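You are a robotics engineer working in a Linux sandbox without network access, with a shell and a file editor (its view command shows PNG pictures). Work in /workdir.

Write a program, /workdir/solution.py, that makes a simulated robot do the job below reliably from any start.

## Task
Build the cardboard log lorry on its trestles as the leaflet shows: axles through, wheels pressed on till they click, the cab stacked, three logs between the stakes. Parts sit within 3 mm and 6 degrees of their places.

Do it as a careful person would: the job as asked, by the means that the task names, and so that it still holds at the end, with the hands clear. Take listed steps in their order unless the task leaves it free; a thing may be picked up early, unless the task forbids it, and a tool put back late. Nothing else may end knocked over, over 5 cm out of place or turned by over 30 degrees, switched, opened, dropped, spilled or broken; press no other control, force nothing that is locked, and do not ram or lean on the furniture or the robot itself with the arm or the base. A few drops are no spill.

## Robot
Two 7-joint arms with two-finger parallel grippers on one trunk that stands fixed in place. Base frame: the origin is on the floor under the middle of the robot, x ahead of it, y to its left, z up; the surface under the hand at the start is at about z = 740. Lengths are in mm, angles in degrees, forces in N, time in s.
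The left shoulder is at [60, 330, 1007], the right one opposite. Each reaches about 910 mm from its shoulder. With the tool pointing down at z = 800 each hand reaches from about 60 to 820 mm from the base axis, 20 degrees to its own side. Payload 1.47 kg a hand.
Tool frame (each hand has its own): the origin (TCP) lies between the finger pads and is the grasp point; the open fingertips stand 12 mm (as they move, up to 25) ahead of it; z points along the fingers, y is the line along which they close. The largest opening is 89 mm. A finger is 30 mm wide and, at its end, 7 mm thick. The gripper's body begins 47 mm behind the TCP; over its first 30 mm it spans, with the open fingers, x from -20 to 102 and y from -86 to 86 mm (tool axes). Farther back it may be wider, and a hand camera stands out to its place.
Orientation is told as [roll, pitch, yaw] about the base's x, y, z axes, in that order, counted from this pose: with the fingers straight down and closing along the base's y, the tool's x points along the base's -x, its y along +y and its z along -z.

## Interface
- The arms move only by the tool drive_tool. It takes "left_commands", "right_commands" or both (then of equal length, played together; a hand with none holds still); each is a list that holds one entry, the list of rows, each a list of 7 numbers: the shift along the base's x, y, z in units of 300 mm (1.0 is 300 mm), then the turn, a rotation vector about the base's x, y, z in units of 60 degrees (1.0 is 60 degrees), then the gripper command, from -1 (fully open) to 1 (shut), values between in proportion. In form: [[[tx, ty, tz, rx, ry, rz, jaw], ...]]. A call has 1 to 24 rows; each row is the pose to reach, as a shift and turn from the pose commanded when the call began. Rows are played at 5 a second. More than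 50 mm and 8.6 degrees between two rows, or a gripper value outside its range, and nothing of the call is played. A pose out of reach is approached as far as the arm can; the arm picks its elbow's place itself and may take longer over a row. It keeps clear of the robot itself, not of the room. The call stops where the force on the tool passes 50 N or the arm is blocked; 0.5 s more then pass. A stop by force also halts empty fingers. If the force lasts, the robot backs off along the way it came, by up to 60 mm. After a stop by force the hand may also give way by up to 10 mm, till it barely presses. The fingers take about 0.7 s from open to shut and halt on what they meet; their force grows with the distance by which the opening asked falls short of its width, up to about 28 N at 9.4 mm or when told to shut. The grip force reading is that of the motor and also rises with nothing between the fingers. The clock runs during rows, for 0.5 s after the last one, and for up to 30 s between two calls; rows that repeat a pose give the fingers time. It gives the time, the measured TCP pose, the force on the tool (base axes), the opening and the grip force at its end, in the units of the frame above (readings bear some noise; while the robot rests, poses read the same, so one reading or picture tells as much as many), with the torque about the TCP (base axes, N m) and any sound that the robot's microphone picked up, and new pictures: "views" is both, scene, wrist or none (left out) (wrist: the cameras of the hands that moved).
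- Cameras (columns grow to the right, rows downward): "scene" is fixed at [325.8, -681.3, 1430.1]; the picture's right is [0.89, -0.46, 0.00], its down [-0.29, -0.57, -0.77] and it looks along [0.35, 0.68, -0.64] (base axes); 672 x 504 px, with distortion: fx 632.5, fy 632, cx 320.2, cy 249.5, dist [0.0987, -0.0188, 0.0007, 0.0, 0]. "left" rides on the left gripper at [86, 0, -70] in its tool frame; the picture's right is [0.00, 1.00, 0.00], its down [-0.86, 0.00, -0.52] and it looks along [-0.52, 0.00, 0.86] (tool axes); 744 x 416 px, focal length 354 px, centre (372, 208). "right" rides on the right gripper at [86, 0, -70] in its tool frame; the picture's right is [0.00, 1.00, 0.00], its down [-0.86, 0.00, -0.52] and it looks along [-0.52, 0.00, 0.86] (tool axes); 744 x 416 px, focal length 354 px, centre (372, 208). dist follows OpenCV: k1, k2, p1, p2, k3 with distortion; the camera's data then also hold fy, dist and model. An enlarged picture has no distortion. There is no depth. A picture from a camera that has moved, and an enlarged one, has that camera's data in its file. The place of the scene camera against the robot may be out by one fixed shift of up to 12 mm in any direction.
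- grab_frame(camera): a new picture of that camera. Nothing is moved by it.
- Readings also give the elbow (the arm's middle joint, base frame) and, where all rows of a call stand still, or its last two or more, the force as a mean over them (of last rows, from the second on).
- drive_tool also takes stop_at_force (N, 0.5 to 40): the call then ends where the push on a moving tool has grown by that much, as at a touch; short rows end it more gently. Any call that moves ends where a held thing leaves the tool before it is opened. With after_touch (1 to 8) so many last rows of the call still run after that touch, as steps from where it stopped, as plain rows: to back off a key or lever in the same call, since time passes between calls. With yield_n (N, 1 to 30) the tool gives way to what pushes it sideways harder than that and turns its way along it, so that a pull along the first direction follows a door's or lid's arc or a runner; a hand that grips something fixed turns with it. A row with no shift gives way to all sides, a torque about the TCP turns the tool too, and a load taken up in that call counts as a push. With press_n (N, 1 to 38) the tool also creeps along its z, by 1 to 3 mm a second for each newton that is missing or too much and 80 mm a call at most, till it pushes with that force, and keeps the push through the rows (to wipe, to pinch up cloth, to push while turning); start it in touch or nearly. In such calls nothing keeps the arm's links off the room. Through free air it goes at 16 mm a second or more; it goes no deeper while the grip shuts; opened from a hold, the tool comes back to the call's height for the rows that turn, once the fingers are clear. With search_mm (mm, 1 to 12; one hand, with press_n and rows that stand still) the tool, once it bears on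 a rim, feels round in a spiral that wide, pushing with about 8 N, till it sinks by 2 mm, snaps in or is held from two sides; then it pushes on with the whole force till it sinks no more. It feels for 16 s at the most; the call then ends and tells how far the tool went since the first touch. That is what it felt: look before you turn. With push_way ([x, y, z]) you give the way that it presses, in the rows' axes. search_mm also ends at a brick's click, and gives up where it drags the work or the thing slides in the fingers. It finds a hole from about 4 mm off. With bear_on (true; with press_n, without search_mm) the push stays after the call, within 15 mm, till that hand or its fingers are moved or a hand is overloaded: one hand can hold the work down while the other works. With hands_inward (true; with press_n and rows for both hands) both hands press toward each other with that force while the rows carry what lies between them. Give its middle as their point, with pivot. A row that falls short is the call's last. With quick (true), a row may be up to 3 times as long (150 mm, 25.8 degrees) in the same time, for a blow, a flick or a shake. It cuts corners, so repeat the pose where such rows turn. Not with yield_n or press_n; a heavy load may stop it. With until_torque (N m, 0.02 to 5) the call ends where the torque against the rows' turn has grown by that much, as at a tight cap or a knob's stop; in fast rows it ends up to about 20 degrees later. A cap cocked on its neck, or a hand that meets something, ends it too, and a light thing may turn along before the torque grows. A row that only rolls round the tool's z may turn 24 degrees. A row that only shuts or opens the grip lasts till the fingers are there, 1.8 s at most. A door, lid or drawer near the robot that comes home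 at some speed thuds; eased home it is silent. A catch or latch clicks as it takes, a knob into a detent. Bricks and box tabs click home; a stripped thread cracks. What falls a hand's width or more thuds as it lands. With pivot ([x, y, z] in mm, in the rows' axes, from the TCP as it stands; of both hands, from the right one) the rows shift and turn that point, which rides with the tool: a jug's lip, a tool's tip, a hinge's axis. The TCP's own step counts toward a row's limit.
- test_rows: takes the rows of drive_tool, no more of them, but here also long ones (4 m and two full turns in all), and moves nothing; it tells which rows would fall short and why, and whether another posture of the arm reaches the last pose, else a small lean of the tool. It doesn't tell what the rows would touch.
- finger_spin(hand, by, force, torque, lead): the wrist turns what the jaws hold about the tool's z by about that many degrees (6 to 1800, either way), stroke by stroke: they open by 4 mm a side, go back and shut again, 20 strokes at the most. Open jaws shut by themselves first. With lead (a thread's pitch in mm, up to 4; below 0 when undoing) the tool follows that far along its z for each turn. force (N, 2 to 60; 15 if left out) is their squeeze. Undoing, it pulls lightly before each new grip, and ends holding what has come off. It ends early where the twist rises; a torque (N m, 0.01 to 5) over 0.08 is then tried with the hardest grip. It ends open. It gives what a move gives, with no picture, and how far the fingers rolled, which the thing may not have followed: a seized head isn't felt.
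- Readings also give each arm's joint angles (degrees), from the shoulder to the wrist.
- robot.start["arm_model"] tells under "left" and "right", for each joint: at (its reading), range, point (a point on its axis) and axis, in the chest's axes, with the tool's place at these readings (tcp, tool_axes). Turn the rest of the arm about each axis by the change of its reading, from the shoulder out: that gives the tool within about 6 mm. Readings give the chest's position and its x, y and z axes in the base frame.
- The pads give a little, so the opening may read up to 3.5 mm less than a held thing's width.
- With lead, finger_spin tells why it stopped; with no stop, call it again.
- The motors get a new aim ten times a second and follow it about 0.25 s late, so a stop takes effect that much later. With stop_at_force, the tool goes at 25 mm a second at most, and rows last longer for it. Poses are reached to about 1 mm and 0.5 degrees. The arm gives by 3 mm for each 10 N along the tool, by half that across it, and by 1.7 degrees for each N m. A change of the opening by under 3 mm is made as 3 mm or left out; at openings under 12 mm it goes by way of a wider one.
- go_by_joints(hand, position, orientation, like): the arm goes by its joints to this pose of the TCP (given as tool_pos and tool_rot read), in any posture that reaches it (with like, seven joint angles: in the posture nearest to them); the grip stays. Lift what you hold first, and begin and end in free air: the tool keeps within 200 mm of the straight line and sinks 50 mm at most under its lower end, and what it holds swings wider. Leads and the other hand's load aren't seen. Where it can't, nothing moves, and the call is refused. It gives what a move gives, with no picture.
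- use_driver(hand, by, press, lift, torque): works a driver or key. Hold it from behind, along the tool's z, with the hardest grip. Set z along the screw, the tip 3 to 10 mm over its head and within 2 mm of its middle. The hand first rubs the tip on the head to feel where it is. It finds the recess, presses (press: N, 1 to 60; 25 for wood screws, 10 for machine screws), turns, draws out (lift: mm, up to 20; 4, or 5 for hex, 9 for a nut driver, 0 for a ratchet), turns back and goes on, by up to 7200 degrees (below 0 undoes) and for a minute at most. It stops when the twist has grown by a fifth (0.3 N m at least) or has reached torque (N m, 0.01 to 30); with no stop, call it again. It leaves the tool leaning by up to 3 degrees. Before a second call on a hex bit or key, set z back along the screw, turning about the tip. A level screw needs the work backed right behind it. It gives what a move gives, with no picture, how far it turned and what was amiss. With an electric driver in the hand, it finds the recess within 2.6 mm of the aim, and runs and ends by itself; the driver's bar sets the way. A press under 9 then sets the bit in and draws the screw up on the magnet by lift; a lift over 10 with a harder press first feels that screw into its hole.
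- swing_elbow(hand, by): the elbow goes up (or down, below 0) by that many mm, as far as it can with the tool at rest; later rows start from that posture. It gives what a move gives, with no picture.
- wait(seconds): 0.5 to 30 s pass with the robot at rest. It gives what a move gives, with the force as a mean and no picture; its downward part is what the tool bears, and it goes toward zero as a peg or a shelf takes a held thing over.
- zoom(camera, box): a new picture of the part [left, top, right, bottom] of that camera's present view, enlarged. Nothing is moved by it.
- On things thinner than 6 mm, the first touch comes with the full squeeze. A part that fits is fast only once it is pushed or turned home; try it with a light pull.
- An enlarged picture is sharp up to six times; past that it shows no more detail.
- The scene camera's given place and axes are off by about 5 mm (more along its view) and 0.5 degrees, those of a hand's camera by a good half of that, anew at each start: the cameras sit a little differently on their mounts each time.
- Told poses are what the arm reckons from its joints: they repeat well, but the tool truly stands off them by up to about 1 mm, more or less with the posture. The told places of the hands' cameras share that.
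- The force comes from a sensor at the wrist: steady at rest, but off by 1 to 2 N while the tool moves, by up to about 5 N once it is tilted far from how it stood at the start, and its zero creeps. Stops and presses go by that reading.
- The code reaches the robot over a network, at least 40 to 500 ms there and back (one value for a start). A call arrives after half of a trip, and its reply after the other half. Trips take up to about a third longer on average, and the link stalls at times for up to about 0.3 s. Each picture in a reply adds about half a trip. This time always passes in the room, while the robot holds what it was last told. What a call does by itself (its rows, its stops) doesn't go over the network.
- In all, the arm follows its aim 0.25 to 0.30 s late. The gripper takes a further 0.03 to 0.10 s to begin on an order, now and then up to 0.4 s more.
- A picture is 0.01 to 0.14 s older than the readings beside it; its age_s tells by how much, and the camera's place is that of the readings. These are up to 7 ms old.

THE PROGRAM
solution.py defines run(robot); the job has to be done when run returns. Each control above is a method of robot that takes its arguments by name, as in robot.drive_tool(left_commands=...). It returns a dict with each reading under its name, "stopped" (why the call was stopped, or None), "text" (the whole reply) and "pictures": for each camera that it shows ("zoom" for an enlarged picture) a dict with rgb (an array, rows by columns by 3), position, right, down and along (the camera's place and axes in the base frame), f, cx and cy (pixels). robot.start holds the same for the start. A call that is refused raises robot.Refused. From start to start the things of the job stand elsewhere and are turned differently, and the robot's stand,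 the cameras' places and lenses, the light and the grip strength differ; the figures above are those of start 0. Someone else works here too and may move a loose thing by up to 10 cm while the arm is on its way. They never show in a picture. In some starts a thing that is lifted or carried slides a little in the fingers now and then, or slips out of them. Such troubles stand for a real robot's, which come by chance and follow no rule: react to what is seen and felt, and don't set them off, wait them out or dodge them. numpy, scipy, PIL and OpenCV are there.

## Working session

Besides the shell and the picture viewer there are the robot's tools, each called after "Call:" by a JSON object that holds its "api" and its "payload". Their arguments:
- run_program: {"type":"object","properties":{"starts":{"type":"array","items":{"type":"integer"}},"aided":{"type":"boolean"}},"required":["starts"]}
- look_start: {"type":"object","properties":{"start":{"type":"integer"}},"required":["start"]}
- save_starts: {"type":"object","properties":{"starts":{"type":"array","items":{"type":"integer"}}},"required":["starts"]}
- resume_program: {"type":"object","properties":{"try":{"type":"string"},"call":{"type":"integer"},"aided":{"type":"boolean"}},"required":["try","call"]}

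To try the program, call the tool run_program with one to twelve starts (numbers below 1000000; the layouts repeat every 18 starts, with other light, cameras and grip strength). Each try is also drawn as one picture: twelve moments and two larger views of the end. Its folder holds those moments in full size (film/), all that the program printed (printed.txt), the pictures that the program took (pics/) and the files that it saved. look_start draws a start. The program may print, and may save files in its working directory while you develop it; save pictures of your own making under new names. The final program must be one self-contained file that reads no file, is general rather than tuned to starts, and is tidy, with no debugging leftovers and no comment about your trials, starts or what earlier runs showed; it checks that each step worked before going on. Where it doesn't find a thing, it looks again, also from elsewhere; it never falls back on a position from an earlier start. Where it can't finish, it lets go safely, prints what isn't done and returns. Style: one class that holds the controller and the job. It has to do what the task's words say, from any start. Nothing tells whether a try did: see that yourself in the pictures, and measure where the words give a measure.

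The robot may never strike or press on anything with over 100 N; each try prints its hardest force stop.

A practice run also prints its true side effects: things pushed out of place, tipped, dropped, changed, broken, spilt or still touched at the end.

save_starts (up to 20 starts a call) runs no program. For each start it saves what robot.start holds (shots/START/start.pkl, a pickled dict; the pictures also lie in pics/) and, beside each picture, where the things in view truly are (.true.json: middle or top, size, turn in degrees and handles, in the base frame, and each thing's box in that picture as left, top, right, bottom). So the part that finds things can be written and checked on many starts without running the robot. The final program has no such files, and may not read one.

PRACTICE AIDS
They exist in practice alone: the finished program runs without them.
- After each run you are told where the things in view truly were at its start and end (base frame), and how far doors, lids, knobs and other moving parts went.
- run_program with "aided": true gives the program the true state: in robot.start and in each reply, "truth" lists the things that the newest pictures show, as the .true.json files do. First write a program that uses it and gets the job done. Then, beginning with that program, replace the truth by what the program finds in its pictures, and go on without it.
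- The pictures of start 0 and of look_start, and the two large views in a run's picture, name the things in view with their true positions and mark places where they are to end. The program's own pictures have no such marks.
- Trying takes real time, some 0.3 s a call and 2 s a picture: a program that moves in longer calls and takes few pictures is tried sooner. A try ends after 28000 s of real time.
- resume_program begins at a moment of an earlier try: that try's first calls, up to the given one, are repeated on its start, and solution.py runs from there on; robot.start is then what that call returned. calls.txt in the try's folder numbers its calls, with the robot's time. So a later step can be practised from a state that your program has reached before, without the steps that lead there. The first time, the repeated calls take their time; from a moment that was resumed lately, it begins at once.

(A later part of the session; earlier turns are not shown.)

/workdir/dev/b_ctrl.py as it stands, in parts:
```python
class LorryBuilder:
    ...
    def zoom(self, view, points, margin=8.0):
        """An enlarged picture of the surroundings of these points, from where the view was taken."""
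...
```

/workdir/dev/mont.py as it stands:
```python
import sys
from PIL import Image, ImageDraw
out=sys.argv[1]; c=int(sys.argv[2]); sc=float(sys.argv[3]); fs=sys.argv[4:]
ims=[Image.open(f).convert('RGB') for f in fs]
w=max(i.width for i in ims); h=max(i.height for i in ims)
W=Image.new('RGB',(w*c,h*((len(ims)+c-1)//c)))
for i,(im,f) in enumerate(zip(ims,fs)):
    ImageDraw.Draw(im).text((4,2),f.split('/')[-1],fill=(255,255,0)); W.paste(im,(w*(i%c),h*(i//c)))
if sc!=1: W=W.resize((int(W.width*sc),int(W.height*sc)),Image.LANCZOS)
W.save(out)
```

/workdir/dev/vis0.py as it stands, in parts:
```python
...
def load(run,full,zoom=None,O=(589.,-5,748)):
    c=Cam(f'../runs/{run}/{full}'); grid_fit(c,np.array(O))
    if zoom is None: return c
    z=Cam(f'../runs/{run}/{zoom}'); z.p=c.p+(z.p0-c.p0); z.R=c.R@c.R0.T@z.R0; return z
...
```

```bash
cd /workdir/dev; cat b_ctrl.py dbg.py e4.py
```

```text
class LorryBuilder:
    """The controller of both arms, and the job."""

    def __init__(self, robot):
        self.robot = robot
        self.reply = robot.start
        self.aim = {hand: self.told(hand) for hand in SIDE}          # commanded tool poses, base frame
        self.jaw = dict.fromkeys(SIDE, -1.0)
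        self.mount = {hand: inv(self.told(hand)) @ self.told_camera(robot.start["pictures"][hand]) for hand in SIDE}
        self.world = dict.fromkeys(SIDE, pose((560, 0, TABLE_TOP + MAT_THICKNESS)))   # the mat as each arm reckons it
        self.chassis = None

    # ------------------------------------------------------------------------------------------ readings

    def told(self, hand):
        """The tool's pose in the base frame, as the arm tells it."""
        frame = pose(self.reply[hand + "_tool_pos"])
        frame[:3, :3] = Rotation.from_euler("xyz", self.reply[hand + "_tool_rot"], degrees=True).as_matrix()
        return frame @ DOWN

    @staticmethod
    def told_camera(picture):
        frame = pose(picture["position"])
        frame[:3, :3] = Rotation.from_matrix(np.array([picture[k] for k in ("right", "down", "along")]).T).as_matrix()
        return frame

    def tool(self, hand):
        return inv(self.world[hand]) @ self.told(hand)

    def opening(self, hand):
        return self.reply[hand + "_grip_width"]

    def force(self, hand):
        return np.array(self.reply[hand + "_contact_force"]) @ self.world[hand][:3, :3]

    # ------------------------------------------------------------------------------------------ moving

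    def drive(self, paths, **options):
        """Play paths of base-frame poses, one for each hand named. Tells whether the call ran to its end."""
        commands = {}
        for hand, path in paths.items():
            start = self.aim[hand]
            commands[hand + "_commands"] = [[[*map(float, (row[:3, 3] - start[:3, 3]) / 300),
                                              *map(float, turn_of(row @ inv(start)) / 60), self.jaw[hand]]
                                             for row in path]]
        self.reply = self.robot.drive_tool(**commands, **options)
        for hand, path in paths.items():
            told = self.told(hand)
            self.aim[hand] = told if self.reply["stopped"] else path[-1]
        return not self.reply["stopped"]

    def path_to(self, hand, goal, pace):
        """Rows from the commanded pose to the goal; the wrist turns the way that its joint allows."""
        start, end = self.aim[hand], self.world[hand] @ goal
        (yaw0, lean0), (yaw1, lean1) = yaw_and_lean(start), yaw_and_lean(end)
        yaw0, yaw1 = (SIDE[hand] * ((SIDE[hand] * yaw + 25) % 360 - 25) for yaw in (yaw0, yaw1))
        way = end[:3, 3] - start[:3, 3]
        count = int(np.ceil(max(norm(way) / pace, np.hypot(yaw1 - yaw0, norm(lean1 - lean0)) / 7.5, 1)))
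        return [tool_at(start[:3, 3] + way * k, yaw0 + (yaw1 - yaw0) * k, lean0 + (lean1 - lean0) * k)
                for k in np.arange(1, count + 1) / count]

    def move(self, hand, goal, pace=35.0, **options):
        path = self.path_to(hand, goal, pace)
        return all(self.drive({hand: path[k:k + 22]}, **options) for k in range(0, len(path), 22))

    def shift(self, hand, by, pace=35.0, **options):
        return self.move(hand, moved(inv(self.world[hand]) @ self.aim[hand], by), pace, **options)

    def grip(self, hand, opening):
        self.jaw[hand] = float(np.clip(1 - opening / 44.5, -1, 1))
        self.drive({hand: [self.aim[hand]]})

    # ------------------------------------------------------------------------------------------ looking

    def view_of(self, picture, camera, blockers=()):
        return SimpleNamespace(rgb=picture["rgb"].astype(np.float32), pose=camera, f=picture["f"],
                               centre=np.array([picture["cx"], picture["cy"]]), blockers=list(blockers))

    def look(self, hand, doubt=1.0):
        """A picture from the hand, located on the grid; this also corrects where the arm reckons the mat."""
        picture = self.robot.grab_frame(camera=hand)["pictures"][hand]
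        view = self.view_of(picture, self.tool(hand) @ self.mount[hand], finger_boxes(self.tool(hand), self.opening(hand)))
        if doubt > 6:
            view.pose = inv(mat_place([view], 20, [0])[0]) @ view.pose
        if doubt > 2:
            view.pose = pose(-grid_shift(view)) @ view.pose
        spread = np.array([1.5, 1.5, 1.0, 0.2, 0.2, 0.2]) * doubt
        under = pose(view.pose[:3, 3] * [1, 1, 0])
        found, share, count = fit([view], "mat", np.eye(4), spread, reaches=(4, 2.5, 1.2, 0.6, 0.6))
        if count > 150:
            view.pose = inv(found) @ view.pose
            self.world[hand] = self.told(hand) @ self.mount[hand] @ inv(view.pose)
        view.blockers = finger_boxes(self.tool(hand), self.opening(hand))
        view.hand, view.located = hand, count > 150
        return view

    def zoom(self, view, points, margin=8.0):
        """An enlarged picture of the surroundings of these points, from where the view was taken."""
        pixels, depth = project(view, np.atleast_2d(points))
        size = np.array(view.rgb.shape[1::-1], float)
        low, high = pixels.min(axis=0), pixels.max(axis=0)
        half = size / 2 * np.clip(((high - low + 2 * margin * view.f / depth.mean()) / size).max(), 1 / 6, 1)
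        middle = np.clip((low + high) / 2, half, size - half)
        reply = self.robot.zoom(camera=view.hand, box=[float(v) for v in (*(middle - half), *(middle + half))])
        return self.view_of(reply["pictures"]["zoom"], view.pose, view.blockers)

    def find_mat(self):
        start = self.robot.start["pictures"]
        guess = self.world["left"]
        views = [self.view_of(start[name], inv(guess) @ self.told_camera(start[name])) for name in start]
        place, score = mat_place(views, 240, np.arange(-45, 45.1, 1.5))
        self.world = dict.fromkeys(SIDE, guess @ place)

    def calibrate(self, hand):
        """Find how the camera truly sits on the hand, by turning the hand over the grid."""
        told_mount, samples, views = self.mount[hand], [], []
        for yaw, doubt in ((0, 8), (45, 4), (130, 3), (215, 3)):
            self.move(hand, tool_at((-40, SIDE[hand] * 200, 185), SIDE[hand] * yaw))
            views.append(self.look(hand, doubt))
            samples.append((self.told(hand), views[-1].pose))
            world = self.world[hand]

            def misfit(x):
                mat, mount = moved(world, x[:3], x[3:6]), moved(told_mount, x[6:9], x[9:])
                gaps = [inv(tool) @ mat @ camera @ inv(mount) for tool, camera in samples]
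                return np.concatenate([np.r_[gap[:3, 3] / 0.4, turn_of(gap) / 0.08] for gap in gaps]
                                      + [x[6:9] / 4, x[9:] / 0.4, [(mat[2, 3] - TABLE_TOP - MAT_THICKNESS) / 0.8]])

            x = least_squares(misfit, np.zeros(12)).x
            self.mount[hand] = moved(told_mount, x[6:9], x[9:])
            self.world[hand] = self.told(hand) @ self.mount[hand] @ inv(views[-1].pose)
        print(hand, 'mount', x[6:], 'rms', np.sqrt(np.mean(misfit(x) ** 2)), self.world[hand][:3, 3])
        return views

# ---- development hooks
import time as _time, pickle as _pickle
np.set_printoptions(precision=2, suppress=True, linewidth=200)
_N = [0]
_fit = fit
def _draw(views, kind, part, guess, name):
    ims = []
    for v in views:
        im = v.rgb.astype(np.uint8).copy()
        for T, col in ((guess, (255, 0, 255)), (part, (0, 255, 0))):
            for u in visible_outline(v, kind, T)[1]:
                cv2.circle(im, (int(round(u[0])), int(round(u[1]))), 1 if col[0] == 0 and kind != 'mat' else 0, col, -1)
        ims.append(cv2.resize(im, (744, 416)))
    cv2.imwrite(name, np.hstack(ims)[..., ::-1], [cv2.IMWRITE_JPEG_QUALITY, 85])
def fit(views, kind, guess, spread, axes=np.eye(4), **k):
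    out = _fit(views, kind, guess, spread, axes, **k)
    if _QUIET[0]: return out
    _N[0] += 1
    d = axes[:3, :3].T
    if kind != 'mat' or out[2] < 400 or norm(out[0][:3,3]) > 3:
        print(f'   fit#{_N[0]} {kind} at', out[0][:3, 3], 'd', d @ (out[0] - guess)[:3, 3], 'r', d @ turn_of(out[0] @ inv(guess)), 'q %.2f n %d' % out[1:])
        _draw(views, kind, out[0], guess, f'f{_N[0]:03d}_{kind}.jpg')
    return out
_QUIET = [0]
_drive = LorryBuilder.drive
def _dr(self, paths, **o):
    ok = _drive(self, paths, **o)
    r = self.reply
    extra = [l for l in r['text'].split('\n') if not l.startswith(('t:', 'left', 'right', 'chest', 'truth'))]
    for h, p in paths.items():
        err = (self.told(h) - p[-1])[:3, 3]
        if _VERB[0] or not ok or extra or norm(err) > 2 or norm(self.force(h)) > 4:
            print(f'   t{r["t"]:.0f} {h}', self.tool(h)[:3, 3], 'err', err, 'F', self.force(h), 'T', r[h + '_ft_torque'], 'w', self.opening(h), r[h + '_grasp_force'], np.round(r[h + '_joint angles']).astype(int), o or '', r['stopped'] or '', extra or '')
    return ok
_VERB = [0]
LorryBuilder.drive = _dr
def snap(b, name, pt=None, mm=300):
    p = b.robot.start['pictures']['scene']
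    v = b.view_of(p, inv(b.world['left']) @ b.told_camera(p))
    u, z = project(v, np.array([25, 0, 50.]) if pt is None else np.array(pt, float)); h = np.array([1, .75]) * max(56, mm / 2 * v.f / z)
    u = np.clip(u, h, [672, 504] - h)
    r = b.robot.zoom(camera='scene', box=[float(a) for a in (*(u - h), *(u + h))])
    cv2.imwrite(name + '.jpg', r['pictures']['zoom']['rgb'][..., ::-1])
def run(robot):
    t0=_time.time()
    b=LorryBuilder(robot); b.find_mat()
    vl=b.calibrate('left'); vr=b.calibrate('right')
    b.move('right',tool_at((-40,-250,185),-90))
    ch,_,_=fit([vl[0],vr[0],vl[3],vr[3]],'chassis',pose((25,0,0)),[2,2,.3,.1,.1,1])
    _VERB[0]=1
    L='left'
    for ax,bx in((20,-62),(95,62)):
        axle=pose((ax,241,21.7))
        G=tool_at((0,0,0),90,(-30,0,0)); G=G@pose((0,0,-15)); G=moved(G,(0,9,0))
        b.grip(L,53)
        b.move(L,moved(axle@G,(0,0,100)))
        b.move(L,moved(axle@G,(0,0,35)))
        v=b.look(L); z=b.zoom(v,apply(axle,[[0,0,0],[0,-87,0]]),12)
        axle,_,_=fit([z],'axle',axle,[2,2,.2,.2,.001,1])
        b.move(L,axle@G,pace=5,stop_at_force=6)
        b.grip(L,0)
        held=inv(b.tool(L))@axle
        b.shift(L,(0,0,35),pace=10)
        v=b.look(L); a=b.tool(L)@held; z=b.zoom(v,apply(a,[[0,0,0],[0,-87,0]]),12)
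        a,_,_=fit([z],'axle',a,[2,2,2,2,.001,1]); held=inv(b.tool(L))@a
        goal=ch@pose((bx,WHEEL_Y,BORE_Z))
        b.move(L,goal@pose((0,85,35))@inv(held))
        b.move(L,goal@pose((0,85,0))@inv(held))
        v=b.look(L); a=b.tool(L)@held; z=b.zoom(v,apply(a,[[0,0,0],[0,-87,0]]),12)
        a,_,_=fit([z],'axle',a,[2,2,2,2,.001,1]); held=inv(b.tool(L))@a
        ch,_,_=fit([v],'chassis',ch,[1,1,.1,.1,.1,.5])
        goal=ch@pose((bx,WHEEL_Y,BORE_Z))
        b.move(L,goal@pose((0,80,0))@inv(held))
        for d in (70,60,50,35,20,8,-2):
            if not b.move(L,goal@pose((0,d,0))@inv(held),pace=5,stop_at_force=6): break
        b.shift(L,(0,0,0))
        v=b.look(L); fit([v],'chassis',ch,[1,1,1,1,1,1]); snap(b,f'ax{ax}')
        b.grip(L,50); b.shift(L,(0,25,25),pace=10); b.shift(L,(0,20,80))
    print(_time.time()-t0)
```

```bash
cd /workdir; ls runs/006_start5 runs/006_start5/pics | head -100; cat runs/006_start5/pics/037_zoom.json; echo; cat runs/006_start5/pics/036_left.json; echo; grep -n zoom runs/006_start5/calls.txt; grep -n "fit#" runs/006_start5/printed.txt
```

```text
runs/006_start5:
ax20.jpg
ax95.jpg
calls.txt
f009_chassis.jpg
f011_axle.jpg
f013_axle.jpg
f015_axle.jpg
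f016_chassis.jpg
f018_chassis.jpg
f020_axle.jpg
f022_axle.jpg
f024_axle.jpg
f025_chassis.jpg
f027_chassis.jpg
film
film.png
pics
printed.txt
solution.py

runs/006_start5/pics:
000_left.json
000_left.png
000_right.json
000_right.png
000_scene.json
000_scene.png
002_left.json
002_left.png
004_left.json
004_left.png
007_left.json
007_left.png
010_left.json
010_left.png
012_right.json
012_right.png
014_right.json
014_right.png
017_right.json
017_right.png
019_right.json
019_right.png
026_left.json
026_left.png
027_zoom.json
027_zoom.png
032_left.json
032_left.png
033_zoom.json
033_zoom.png
036_left.json
036_left.png
037_zoom.json
037_zoom.png
044_left.json
044_left.png
045_zoom.json
045_zoom.png
054_left.json
054_left.png
055_zoom.json
055_zoom.png
060_left.json
060_left.png
061_zoom.json
061_zoom.png
064_left.json
064_left.png
065_zoom.json
065_zoom.png
070_left.json
070_left.png
071_zoom.json
071_zoom.png
{"position": [601.3, 98.1, 890.2], "right": [-1.0, 0.0008, -0.003], "down": [0.0008, 0.9998, 0.0205], "along": [0.003, 0.0205, -0.9998], "f": 450.2, "cx": 362.4, "cy": 264.7, "age_s": 0.049}
{"position": [601.4, 98.1, 890.1], "right": [-1.0, 0.0005, -0.0032], "down": [0.0005, 0.9998, 0.0203], "along": [0.0032, 0.0203, -0.9998], "f": 353.8, "cx": 372.0, "cy": 208.0, "age_s": 0.019}
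22:22 34.3 s zoom
27:27 39.6 s zoom
31:31 42.4 s zoom
38:38 47.9 s zoom
46:46 56.1 s zoom
51:51 61.7 s zoom
55:55 65.0 s zoom
60:60 69.3 s zoom
3:   fit#9 chassis at [24.98  0.04 -0.02] d [-0.02  0.04 -0.02] r [ 0.02 -0.01 -0.02] q 0.98 n 789
7:   fit#11 axle at [ 19.92 241.56  21.7 ] d [-0.08  0.56  0.  ] r [-0.07 -0.   -0.02] q 0.85 n 104
11:   fit#13 axle at [ 19.53 241.47  54.08] d [ 0.53 -0.2  -1.74] r [ 0.06  0.   -0.18] q 0.60 n 74
14:   fit#15 axle at [-37.12 124.87  20.7 ] d [-0.14  0.21 -1.81] r [-0.25 -0.    0.09] q 0.61 n 75
15:   fit#16 chassis at [24.98  0.04 -0.02] d [0. 0. 0.] r [-0. -0. -0.] q 0.00 n 0
21:   fit#18 chassis at [24.63 -0.17  0.32] d [-0.35 -0.21  0.34] r [-0.2   0.71  1.06] q 0.87 n 82
28:   fit#20 axle at [ 94.82 241.49  21.75] d [-0.18  0.49  0.05] r [-0.13  0.   -0.01] q 0.87 n 107
32:   fit#22 axle at [ 94.61 241.33  52.8 ] d [ 0.26 -0.25 -3.09] r [ 0.23 -0.   -0.05] q 0.63 n 78
35:   fit#24 axle at [ 87.52 125.04  21.05] d [-0.4   0.33 -2.84] r [-0.27  0.    0.32] q 0.68 n 84
36:   fit#25 chassis at [24.98  0.04 -0.02] d [0. 0. 0.] r [-0. -0. -0.] q 0.00 n 0
40:   fit#27 chassis at [25.32 -0.03  0.02] d [ 0.34 -0.07  0.04] r [ 0.1  -0.39 -0.84] q 0.68 n 15
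```

```bash
cd /workdir; python3 -c "
from PIL import Image
import glob,json
for f in sorted(glob.glob('runs/006_start5/pics/*zoom.png')): print(f, Image.open(f).size, open(f[:-3]+'json').read())
"; cat runs/006_start5/printed.txt | head -30; python3 - <<'E'
import cv2,numpy as np
a=cv2.imread('/workdir/runs/006_start5/pics/036_left.png'); b=cv2.imread('/workdir/runs/006_start5/pics/037_zoom.png'); c=cv2.imread('/workdir/runs/006_start5/f015_axle.jpg')
W=max(a.shape[1],b.shape[1],c.shape[1])
def pad(x): return cv2.copyMakeBorder(x,0,4,0,W-x.shape[1],cv2.BORDER_CONSTANT)
cv2.imwrite('/tmp/m.png',np.vstack([pad(a),pad(b),pad(c)]))
E
```

```text
runs/006_start5/pics/027_zoom.png (744, 416) {"position": [658.6, 214.3, 921.7], "right": [-1.0, 0.0016, -0.0017], "down": [0.0016, 0.9998, 0.0208], "along": [0.0018, 0.0208, -0.9998], "f": 571.6, "cx": 362.8, "cy": 301.8, "age_s": 0.024}
runs/006_start5/pics/033_zoom.png (744, 416) {"position": [658.7, 214.3, 922.2], "right": [-1.0, 0.0006, -0.0031], "down": [0.0005, 0.9998, 0.0203], "along": [0.0031, 0.0203, -0.9998], "f": 443.5, "cx": 360.9, "cy": 260.7, "age_s": 0.031}
runs/006_start5/pics/037_zoom.png (744, 416) {"position": [601.3, 98.1, 890.2], "right": [-1.0, 0.0008, -0.003], "down": [0.0008, 0.9998, 0.0205], "along": [0.003, 0.0205, -0.9998], "f": 450.2, "cx": 362.4, "cy": 264.7, "age_s": 0.049}
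runs/006_start5/pics/045_zoom.png (672, 506) {"position": [382.6, 656.5, 1483.3], "right": [-0.9486, -0.3164, 0.0], "down": [-0.2204, 0.6606, -0.7177], "along": [0.2271, -0.6808, -0.6963], "f": 2227.7, "cx": 463.3, "cy": 268.3, "age_s": 0.062}
runs/006_start5/pics/055_zoom.png (744, 416) {"position": [733.3, 212.6, 921.7], "right": [-1.0, 0.0022, -0.0008], "down": [0.0022, 0.9997, 0.0253], "along": [0.0009, 0.0253, -0.9997], "f": 569.4, "cx": 365.1, "cy": 297.7, "age_s": 0.043}
runs/006_start5/pics/061_zoom.png (744, 416) {"position": [733.2, 213.9, 921.1], "right": [-1.0, 0.0011, -0.0014], "down": [0.0011, 0.9997, 0.025], "along": [0.0014, 0.025, -0.9997], "f": 438.9, "cx": 362.4, "cy": 258.0, "age_s": 0.049}
runs/006_start5/pics/065_zoom.png (744, 416) {"position": [726.1, 96.7, 891.6], "right": [-1.0, 0.0021, -0.002], "down": [0.002, 0.9996, 0.029], "along": [0.0021, 0.029, -0.9996], "f": 451.3, "cx": 363.2, "cy": 265.3, "age_s": 0.032}
runs/006_start5/pics/071_zoom.png (672, 506) {"position": [382.6, 656.5, 1483.3], "right": [-0.9486, -0.3164, 0.0], "down": [-0.2204, 0.6606, -0.7177], "along": [0.2271, -0.6808, -0.6963], "f": 2226.7, "cx": 463.3, "cy": 267.4, "age_s": 0.108}
left mount [-0.09 -3.48 -1.52 -0.02 -0.03  0.06] rms 0.34524683521573674 [638.73  -4.39 747.93]
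right mount [ 1.59 -0.46 -2.46 -0.19 -0.04  0.01] rms 0.4759262529776944 [639.35  -5.25 747.56]
   fit#9 chassis at [24.98  0.04 -0.02] d [-0.02  0.04 -0.02] r [ 0.02 -0.01 -0.02] q 0.98 n 789
   t29 left [-39.75 199.72 185.34] err [ 0.2  -0.13  0.27] F [-0.3  0.1  0.3] T [-0.02, -0.04, 0.0] w 52.7 0.0 [ 58  26 -52  99  23  66  34]   
   t33 left [ 20.66 257.78 134.6 ] err [ 0.66  0.28 -0.09] F [ 1.2 -0.8  0.2] T [0.12, 0.17, -0.09] w 52.7 0.1 [  14   34  -22   90   46   69 -116]   
   t34 left [ 19.76 257.84  69.9 ] err [-0.24  0.34  0.21] F [ 1.2 -1.3  0. ] T [0.17, 0.16, -0.08] w 52.7 0.0 [  14   39  -21   92   50   64 -121]   
   fit#11 axle at [ 19.92 241.56  21.7 ] d [-0.08  0.56  0.  ] r [-0.07 -0.   -0.02] q 0.85 n 104
   t36 left [ 20.2  257.84  34.94] err [ 0.27 -0.23  0.27] F [ 1.4 -1.2  0.2] T [0.16, 0.19, -0.09] w 52.7 0.1 [  13   42  -19   92   51   61 -123] {'stop_at_force': 6}  
   t38 left [ 20.3  258.15  35.44] err [0.37 0.07 0.77] F [ 0.6  -1.39  2.5 ] T [0.15, 0.2, -0.09] w 39.1 23.9 [  13   42  -19   92   51   61 -123]   
   t39 left [ 19.6  258.22  69.34] err [-0.32  0.14 -0.33] F [ 1.2 -1.3 -0.3] T [0.14, 0.17, -0.08] w 38.8 23.2 [  13   39  -20   92   49   63 -121]   
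   fit#13 axle at [ 19.53 241.47  54.08] d [ 0.53 -0.2  -1.74] r [ 0.06  0.   -0.18] q 0.60 n 74
   t41 left [-37.22 141.16  74.28] err [-0.04 -0.26  0.58] F [ 1.5 -1.6 -0.1] T [0.19, 0.2, -0.11] w 38.8 23.7 [  26   30  -18  107   52   52 -115]   
   t42 left [-36.94 141.38  38.28] err [ 0.23 -0.06 -0.42] F [ 1.1 -1.4 -0.3] T [0.16, 0.15, -0.07] w 38.8 23.4 [  25   34  -16  106   55   49 -118]   
   fit#15 axle at [-37.12 124.87  20.7 ] d [-0.14  0.21 -1.81] r [-0.25 -0.    0.09] q 0.61 n 75
   fit#16 chassis at [24.98  0.04 -0.02] d [0. 0. 0.] r [-0. -0. -0.] q 0.00 n 0
   t43 left [-36.72 135.93  40.52] err [ 0.29 -0.22 -0.06] F [ 1.2 -1.3 -0.1] T [0.17, 0.16, -0.08] w 38.8 23.6 [  25   33  -15  106   54   49 -117]   
   t44 left [-36.49 125.63  41.04] err [ 0.52 -0.52  0.46] F [ 1.1 -1.  -0.2] T [0.16, 0.16, -0.09] w 38.8 23.6 [  26   34  -15  106   54   48 -116] {'stop_at_force': 6}  
   t46 left [-37.17 116.03  40.66] err [-0.15 -0.12  0.09] F [ 1.5 -0.9 -0.3] T [0.19, 0.22, -0.13] w 38.8 23.7 [  27   34  -14  106   54   48 -116] {'stop_at_force': 6}  
   t47 left [-36.77 115.53  40.66] err [0.27 9.38 0.11] F [ 1.8  0.  -0.1] T [0.15, 0.18, -0.05] w 38.8 23.8 [  26   34  -14  106   54   47 -115] {'stop_at_force': 6} stopped in row 2 (left hand): the force on the tool changed by as much as was asked; the commanded pose now lies on the row's line, as far along as the tool got ["stopped in row 2 (left hand): the force on the tool changed by as much as was asked; the commanded pose now lies on the row's line, as far along as the tool got"]
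   t48 left [-36.97 115.53  40.56] err [-0.2 -0.  -0.1] F [ 1.7  0.3 -0.1] T [0.19, 0.16, -0.02] w 38.8 23.2 [  26   34  -14  106   54   47 -115]   
   fit#18 chassis at [24.63 -0.17  0.32] d [-0.35 -0.21  0.34] r [-0.2   0.71  1.06] q 0.87 n 82
   t49 left [-37.01 115.55  40.49] err [-0.3 -0.3  0. ] F [ 1.5 -1.3 -0.2] T [0.16, 0.2, -0.11] w 50.0 0.0 [  26   34  -14  106   54   47 -115]   
   t50 left [-36.35 141.28  65.45] err [ 0.37  0.43 -0.03] F [ 1.2 -1.4  0. ] T [0.18, 0.17, -0.08] w 50.0 0.0 [  25   30  -16  107   52   50 -115]   
   t52 left [-37.66 160.59 145.53] err [-0.95 -0.26  0.04] F [ 1.2 -1.3 -0.1] T [0.16, 0.17, -0.09] w 50.0 0.1 [  24   22  -18  106   44   58 -108]   
   t53 left [-37.36 160.69 145.83] err [-0.65 -0.16  0.34] F [ 1.2 -1.1 -0.1] T [0.13, 0.15, -0.08] w 53.0 0.0 [  24   22  -18  106   44   58 -108]   
   t55 left [ 94.48 257.39 134.46] err [-0.52 -0.11 -0.23] F [ 1.4 -1.1 -0.1] T [0.16, 0.18, -0.1] w 53.0 0.0 [   8   50  -19   62   45   78 -109]   
   t56 left [ 94.36 257.2   69.16] err [-0.64 -0.29 -0.53] F [ 1.2 -1.3  0. ] T [0.16, 0.17, -0.08] w 53.0 0.2 [   7   54  -17   65   47   71 -113]   
   fit#20 axle at [ 94.82 241.49  21.75] d [-0.18  0.49  0.05] r [-0.13  0.   -0.01] q 0.87 n 107
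   t58 left [ 94.79 257.46  34.41] err [-0.04 -0.55 -0.3 ] F [ 1.2 -1.4  0.2] T [0.19, 0.16, -0.07] w 53.0 0.1 [   7   57  -16   66   47   68 -114] {'stop_at_force': 6}  
   t60 left [ 94.89 257.56  34.91] err [ 0.06 -0.45  0.2 ] F [ 1.3 -1.5  0.2] T [0.2, 0.18, -0.08] w 38.8 24.3 [   7   57  -16   66   47   68 -114]   
```

View /tmp/m.png

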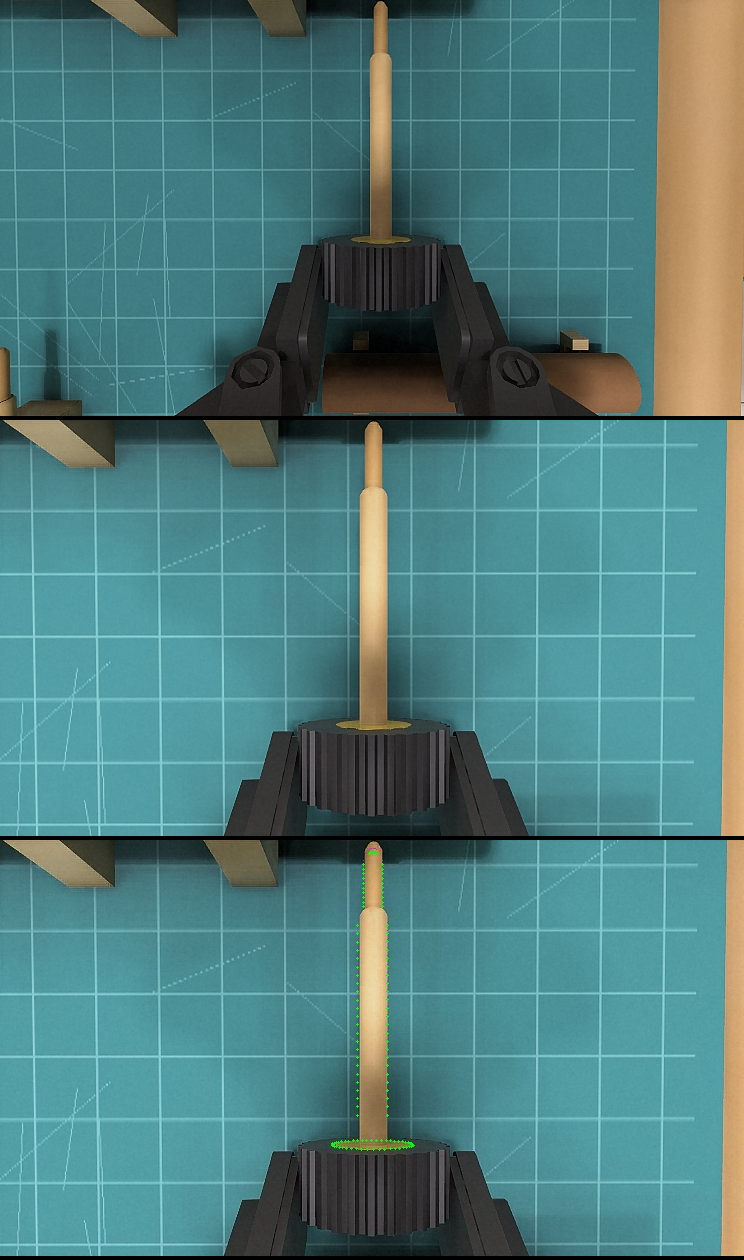

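```bash
cd /workdir; python3 - <<'E'
import cv2,numpy as np,json,glob
for n in ['027','033','037']:
    im=cv2.imread(f'runs/006_start5/pics/{n}_zoom.png').astype(float); j=json.load(open(f'runs/006_start5/pics/{n}_zoom.json'))
    print(n,j['position'],j['f'])
    for row in (40,60,100,150,200,250):
        p=im[row-2:row+3].mean(0); w=p[:,2]-p[:,0]
        m=(w>0.5*(w[330:410].max()+w[330:410].min()))[330:410]
        print('  row',row,'width px',m.sum(),'centre',330+np.nonzero(m)[0].mean())
for s in (0,5,7):
    t=json.load(open(sorted(glob.glob(f'shots/{s}/pics/*scene*.true.json'))[0]))
    print(s,[(x.get('name'),x.get('size')) for x in (t if isinstance(t,list) else t['things'])])
a=[cv2.imread(f'runs/006_start5/{n}') for n in ('f011_axle.jpg','f013_axle.jpg')]
cv2.imwrite('/tmp/m.png',cv2.resize(np.hstack([x[:,250:500] for x in a]),None,fx=2.4,fy=2.4,interpolation=cv2.INTER_CUBIC))
E
```

```text
027 [658.6, 214.3, 921.7] 571.6
  row 40 width px 8 centre 372.5
  row 60 width px 19 centre 372.0
  row 100 width px 19 centre 372.0
  row 150 width px 30 centre 372.5
  row 200 width px 33 centre 372.0
  row 250 width px 30 centre 372.5
033 [658.7, 214.3, 922.2] 443.5
  row 40 width px 18 centre 371.5
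  row 60 width px 18 centre 371.5
  row 100 width px 28 centre 371.5
  row 150 width px 53 centre 366.50943396226415
  row 200 width px 28 centre 371.5
  row 250 width px 27 centre 371.0
037 [601.3, 98.1, 890.2] 450.2
  row 40 width px 17 centre 373.0
  row 60 width px 17 centre 373.0
  row 100 width px 27 centre 373.0
  row 150 width px 28 centre 373.5
  row 200 width px 27 centre 373.0
  row 250 width px 27 centre 373.0
0 [('wheel axle', [43.0, 43.0, 96.0]), ('wheel axle', [43.0, 43.0, 96.0]), ('bonnet', [56.0, 68.0, 22.0]), ('window block', [52.0, 40.0, 20.0]), ('cab roof', [56.0, 44.0, 9.0]), ('stake', [6.0, 6.0, 50.0]), ('stake', [6.0, 6.0, 50.0]), ('stake', [6.0, 6.0, 50.0]), ('stake', [6.0, 6.0, 50.0]), ('log', [20.0, 20.0, 110.0]), ('log', [20.0, 20.0, 110.0]), ('log', [20.0, 20.0, 110.0]), ('wheel', [43.0, 43.0, 18.0]), ('wheel', [43.0, 43.0, 18.0]), ('lorry chassis', [60.0, 200.0, 81.0])]
5 [('wheel axle', [43.0, 43.0, 96.0]), ('wheel axle', [43.0, 43.0, 96.0]), ('bonnet', [56.0, 68.0, 22.0]), ('window block', [52.0, 40.0, 20.0]), ('cab roof', [56.0, 44.0, 9.0]), ('stake', [6.0, 6.0, 50.0]), ('stake', [6.0, 6.0, 50.0]), ('stake', [6.0, 6.0, 50.0]), ('stake', [6.0, 6.0, 50.0]), ('log', [20.0, 20.0, 110.0]), ('log', [20.0, 20.0, 110.0]), ('log', [20.0, 20.0, 110.0]), ('wheel', [43.0, 43.0, 18.0]), ('wheel', [43.0, 43.0, 18.0]), ('lorry chassis', [60.0, 200.0, 81.0]), ('lorry board', [700.0, 300.0, 46.0])]
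7 [('wheel axle', [43.0, 43.0, 96.0]), ('wheel axle', [43.0, 43.0, 96.0]), ('bonnet', [56.0, 68.0, 22.0]), ('window block', [52.0, 40.0, 20.0]), ('cab roof', [56.0, 44.0, 9.0]), ('stake', [6.0, 6.0, 50.0]), ('stake', [6.0, 6.0, 50.0]), ('stake', [6.0, 6.0, 50.0]), ('stake', [6.0, 6.0, 50.0]), ('log', [20.0, 20.0, 110.0]), ('log', [20.0, 20.0, 110.0]), ('log', [20.0, 20.0, 110.0]), ('wheel', [43.0, 43.0, 18.0]), ('wheel', [43.0, 43.0, 18.0]), ('lorry chassis', [60.0, 200.0, 81.0]), ('lorry board', [700.0, 300.0, 46.0])]
```

View /tmp/m.png

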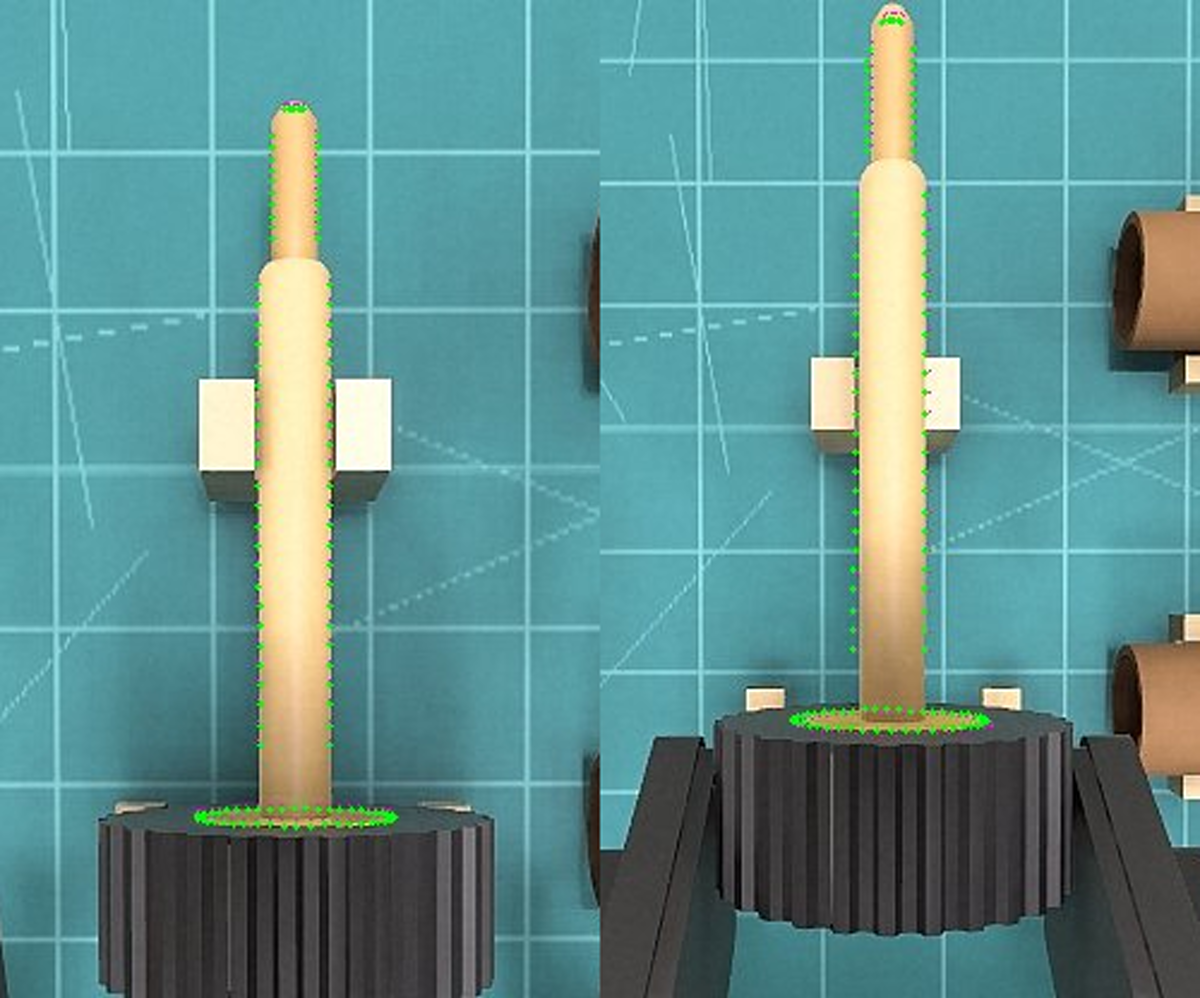

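```bash
cd /workdir; python3 dev/mont.py /tmp/m.png 2 1 runs/006_start5/pics/0{02,04,07,10}_left.png runs/006_start5/pics/0{12,14,17,19}_right.png; ls runs; ls shots/0 shots/0/pics
```

```text
002_start0
003_start4
004_start4
005_start4
006_start5
shots/0:
pics
start.pkl

shots/0/pics:
000_left.json
000_left.png
000_left.true.json
000_right.json
000_right.png
000_right.true.json
000_scene.json
000_scene.png
000_scene.true.json
```

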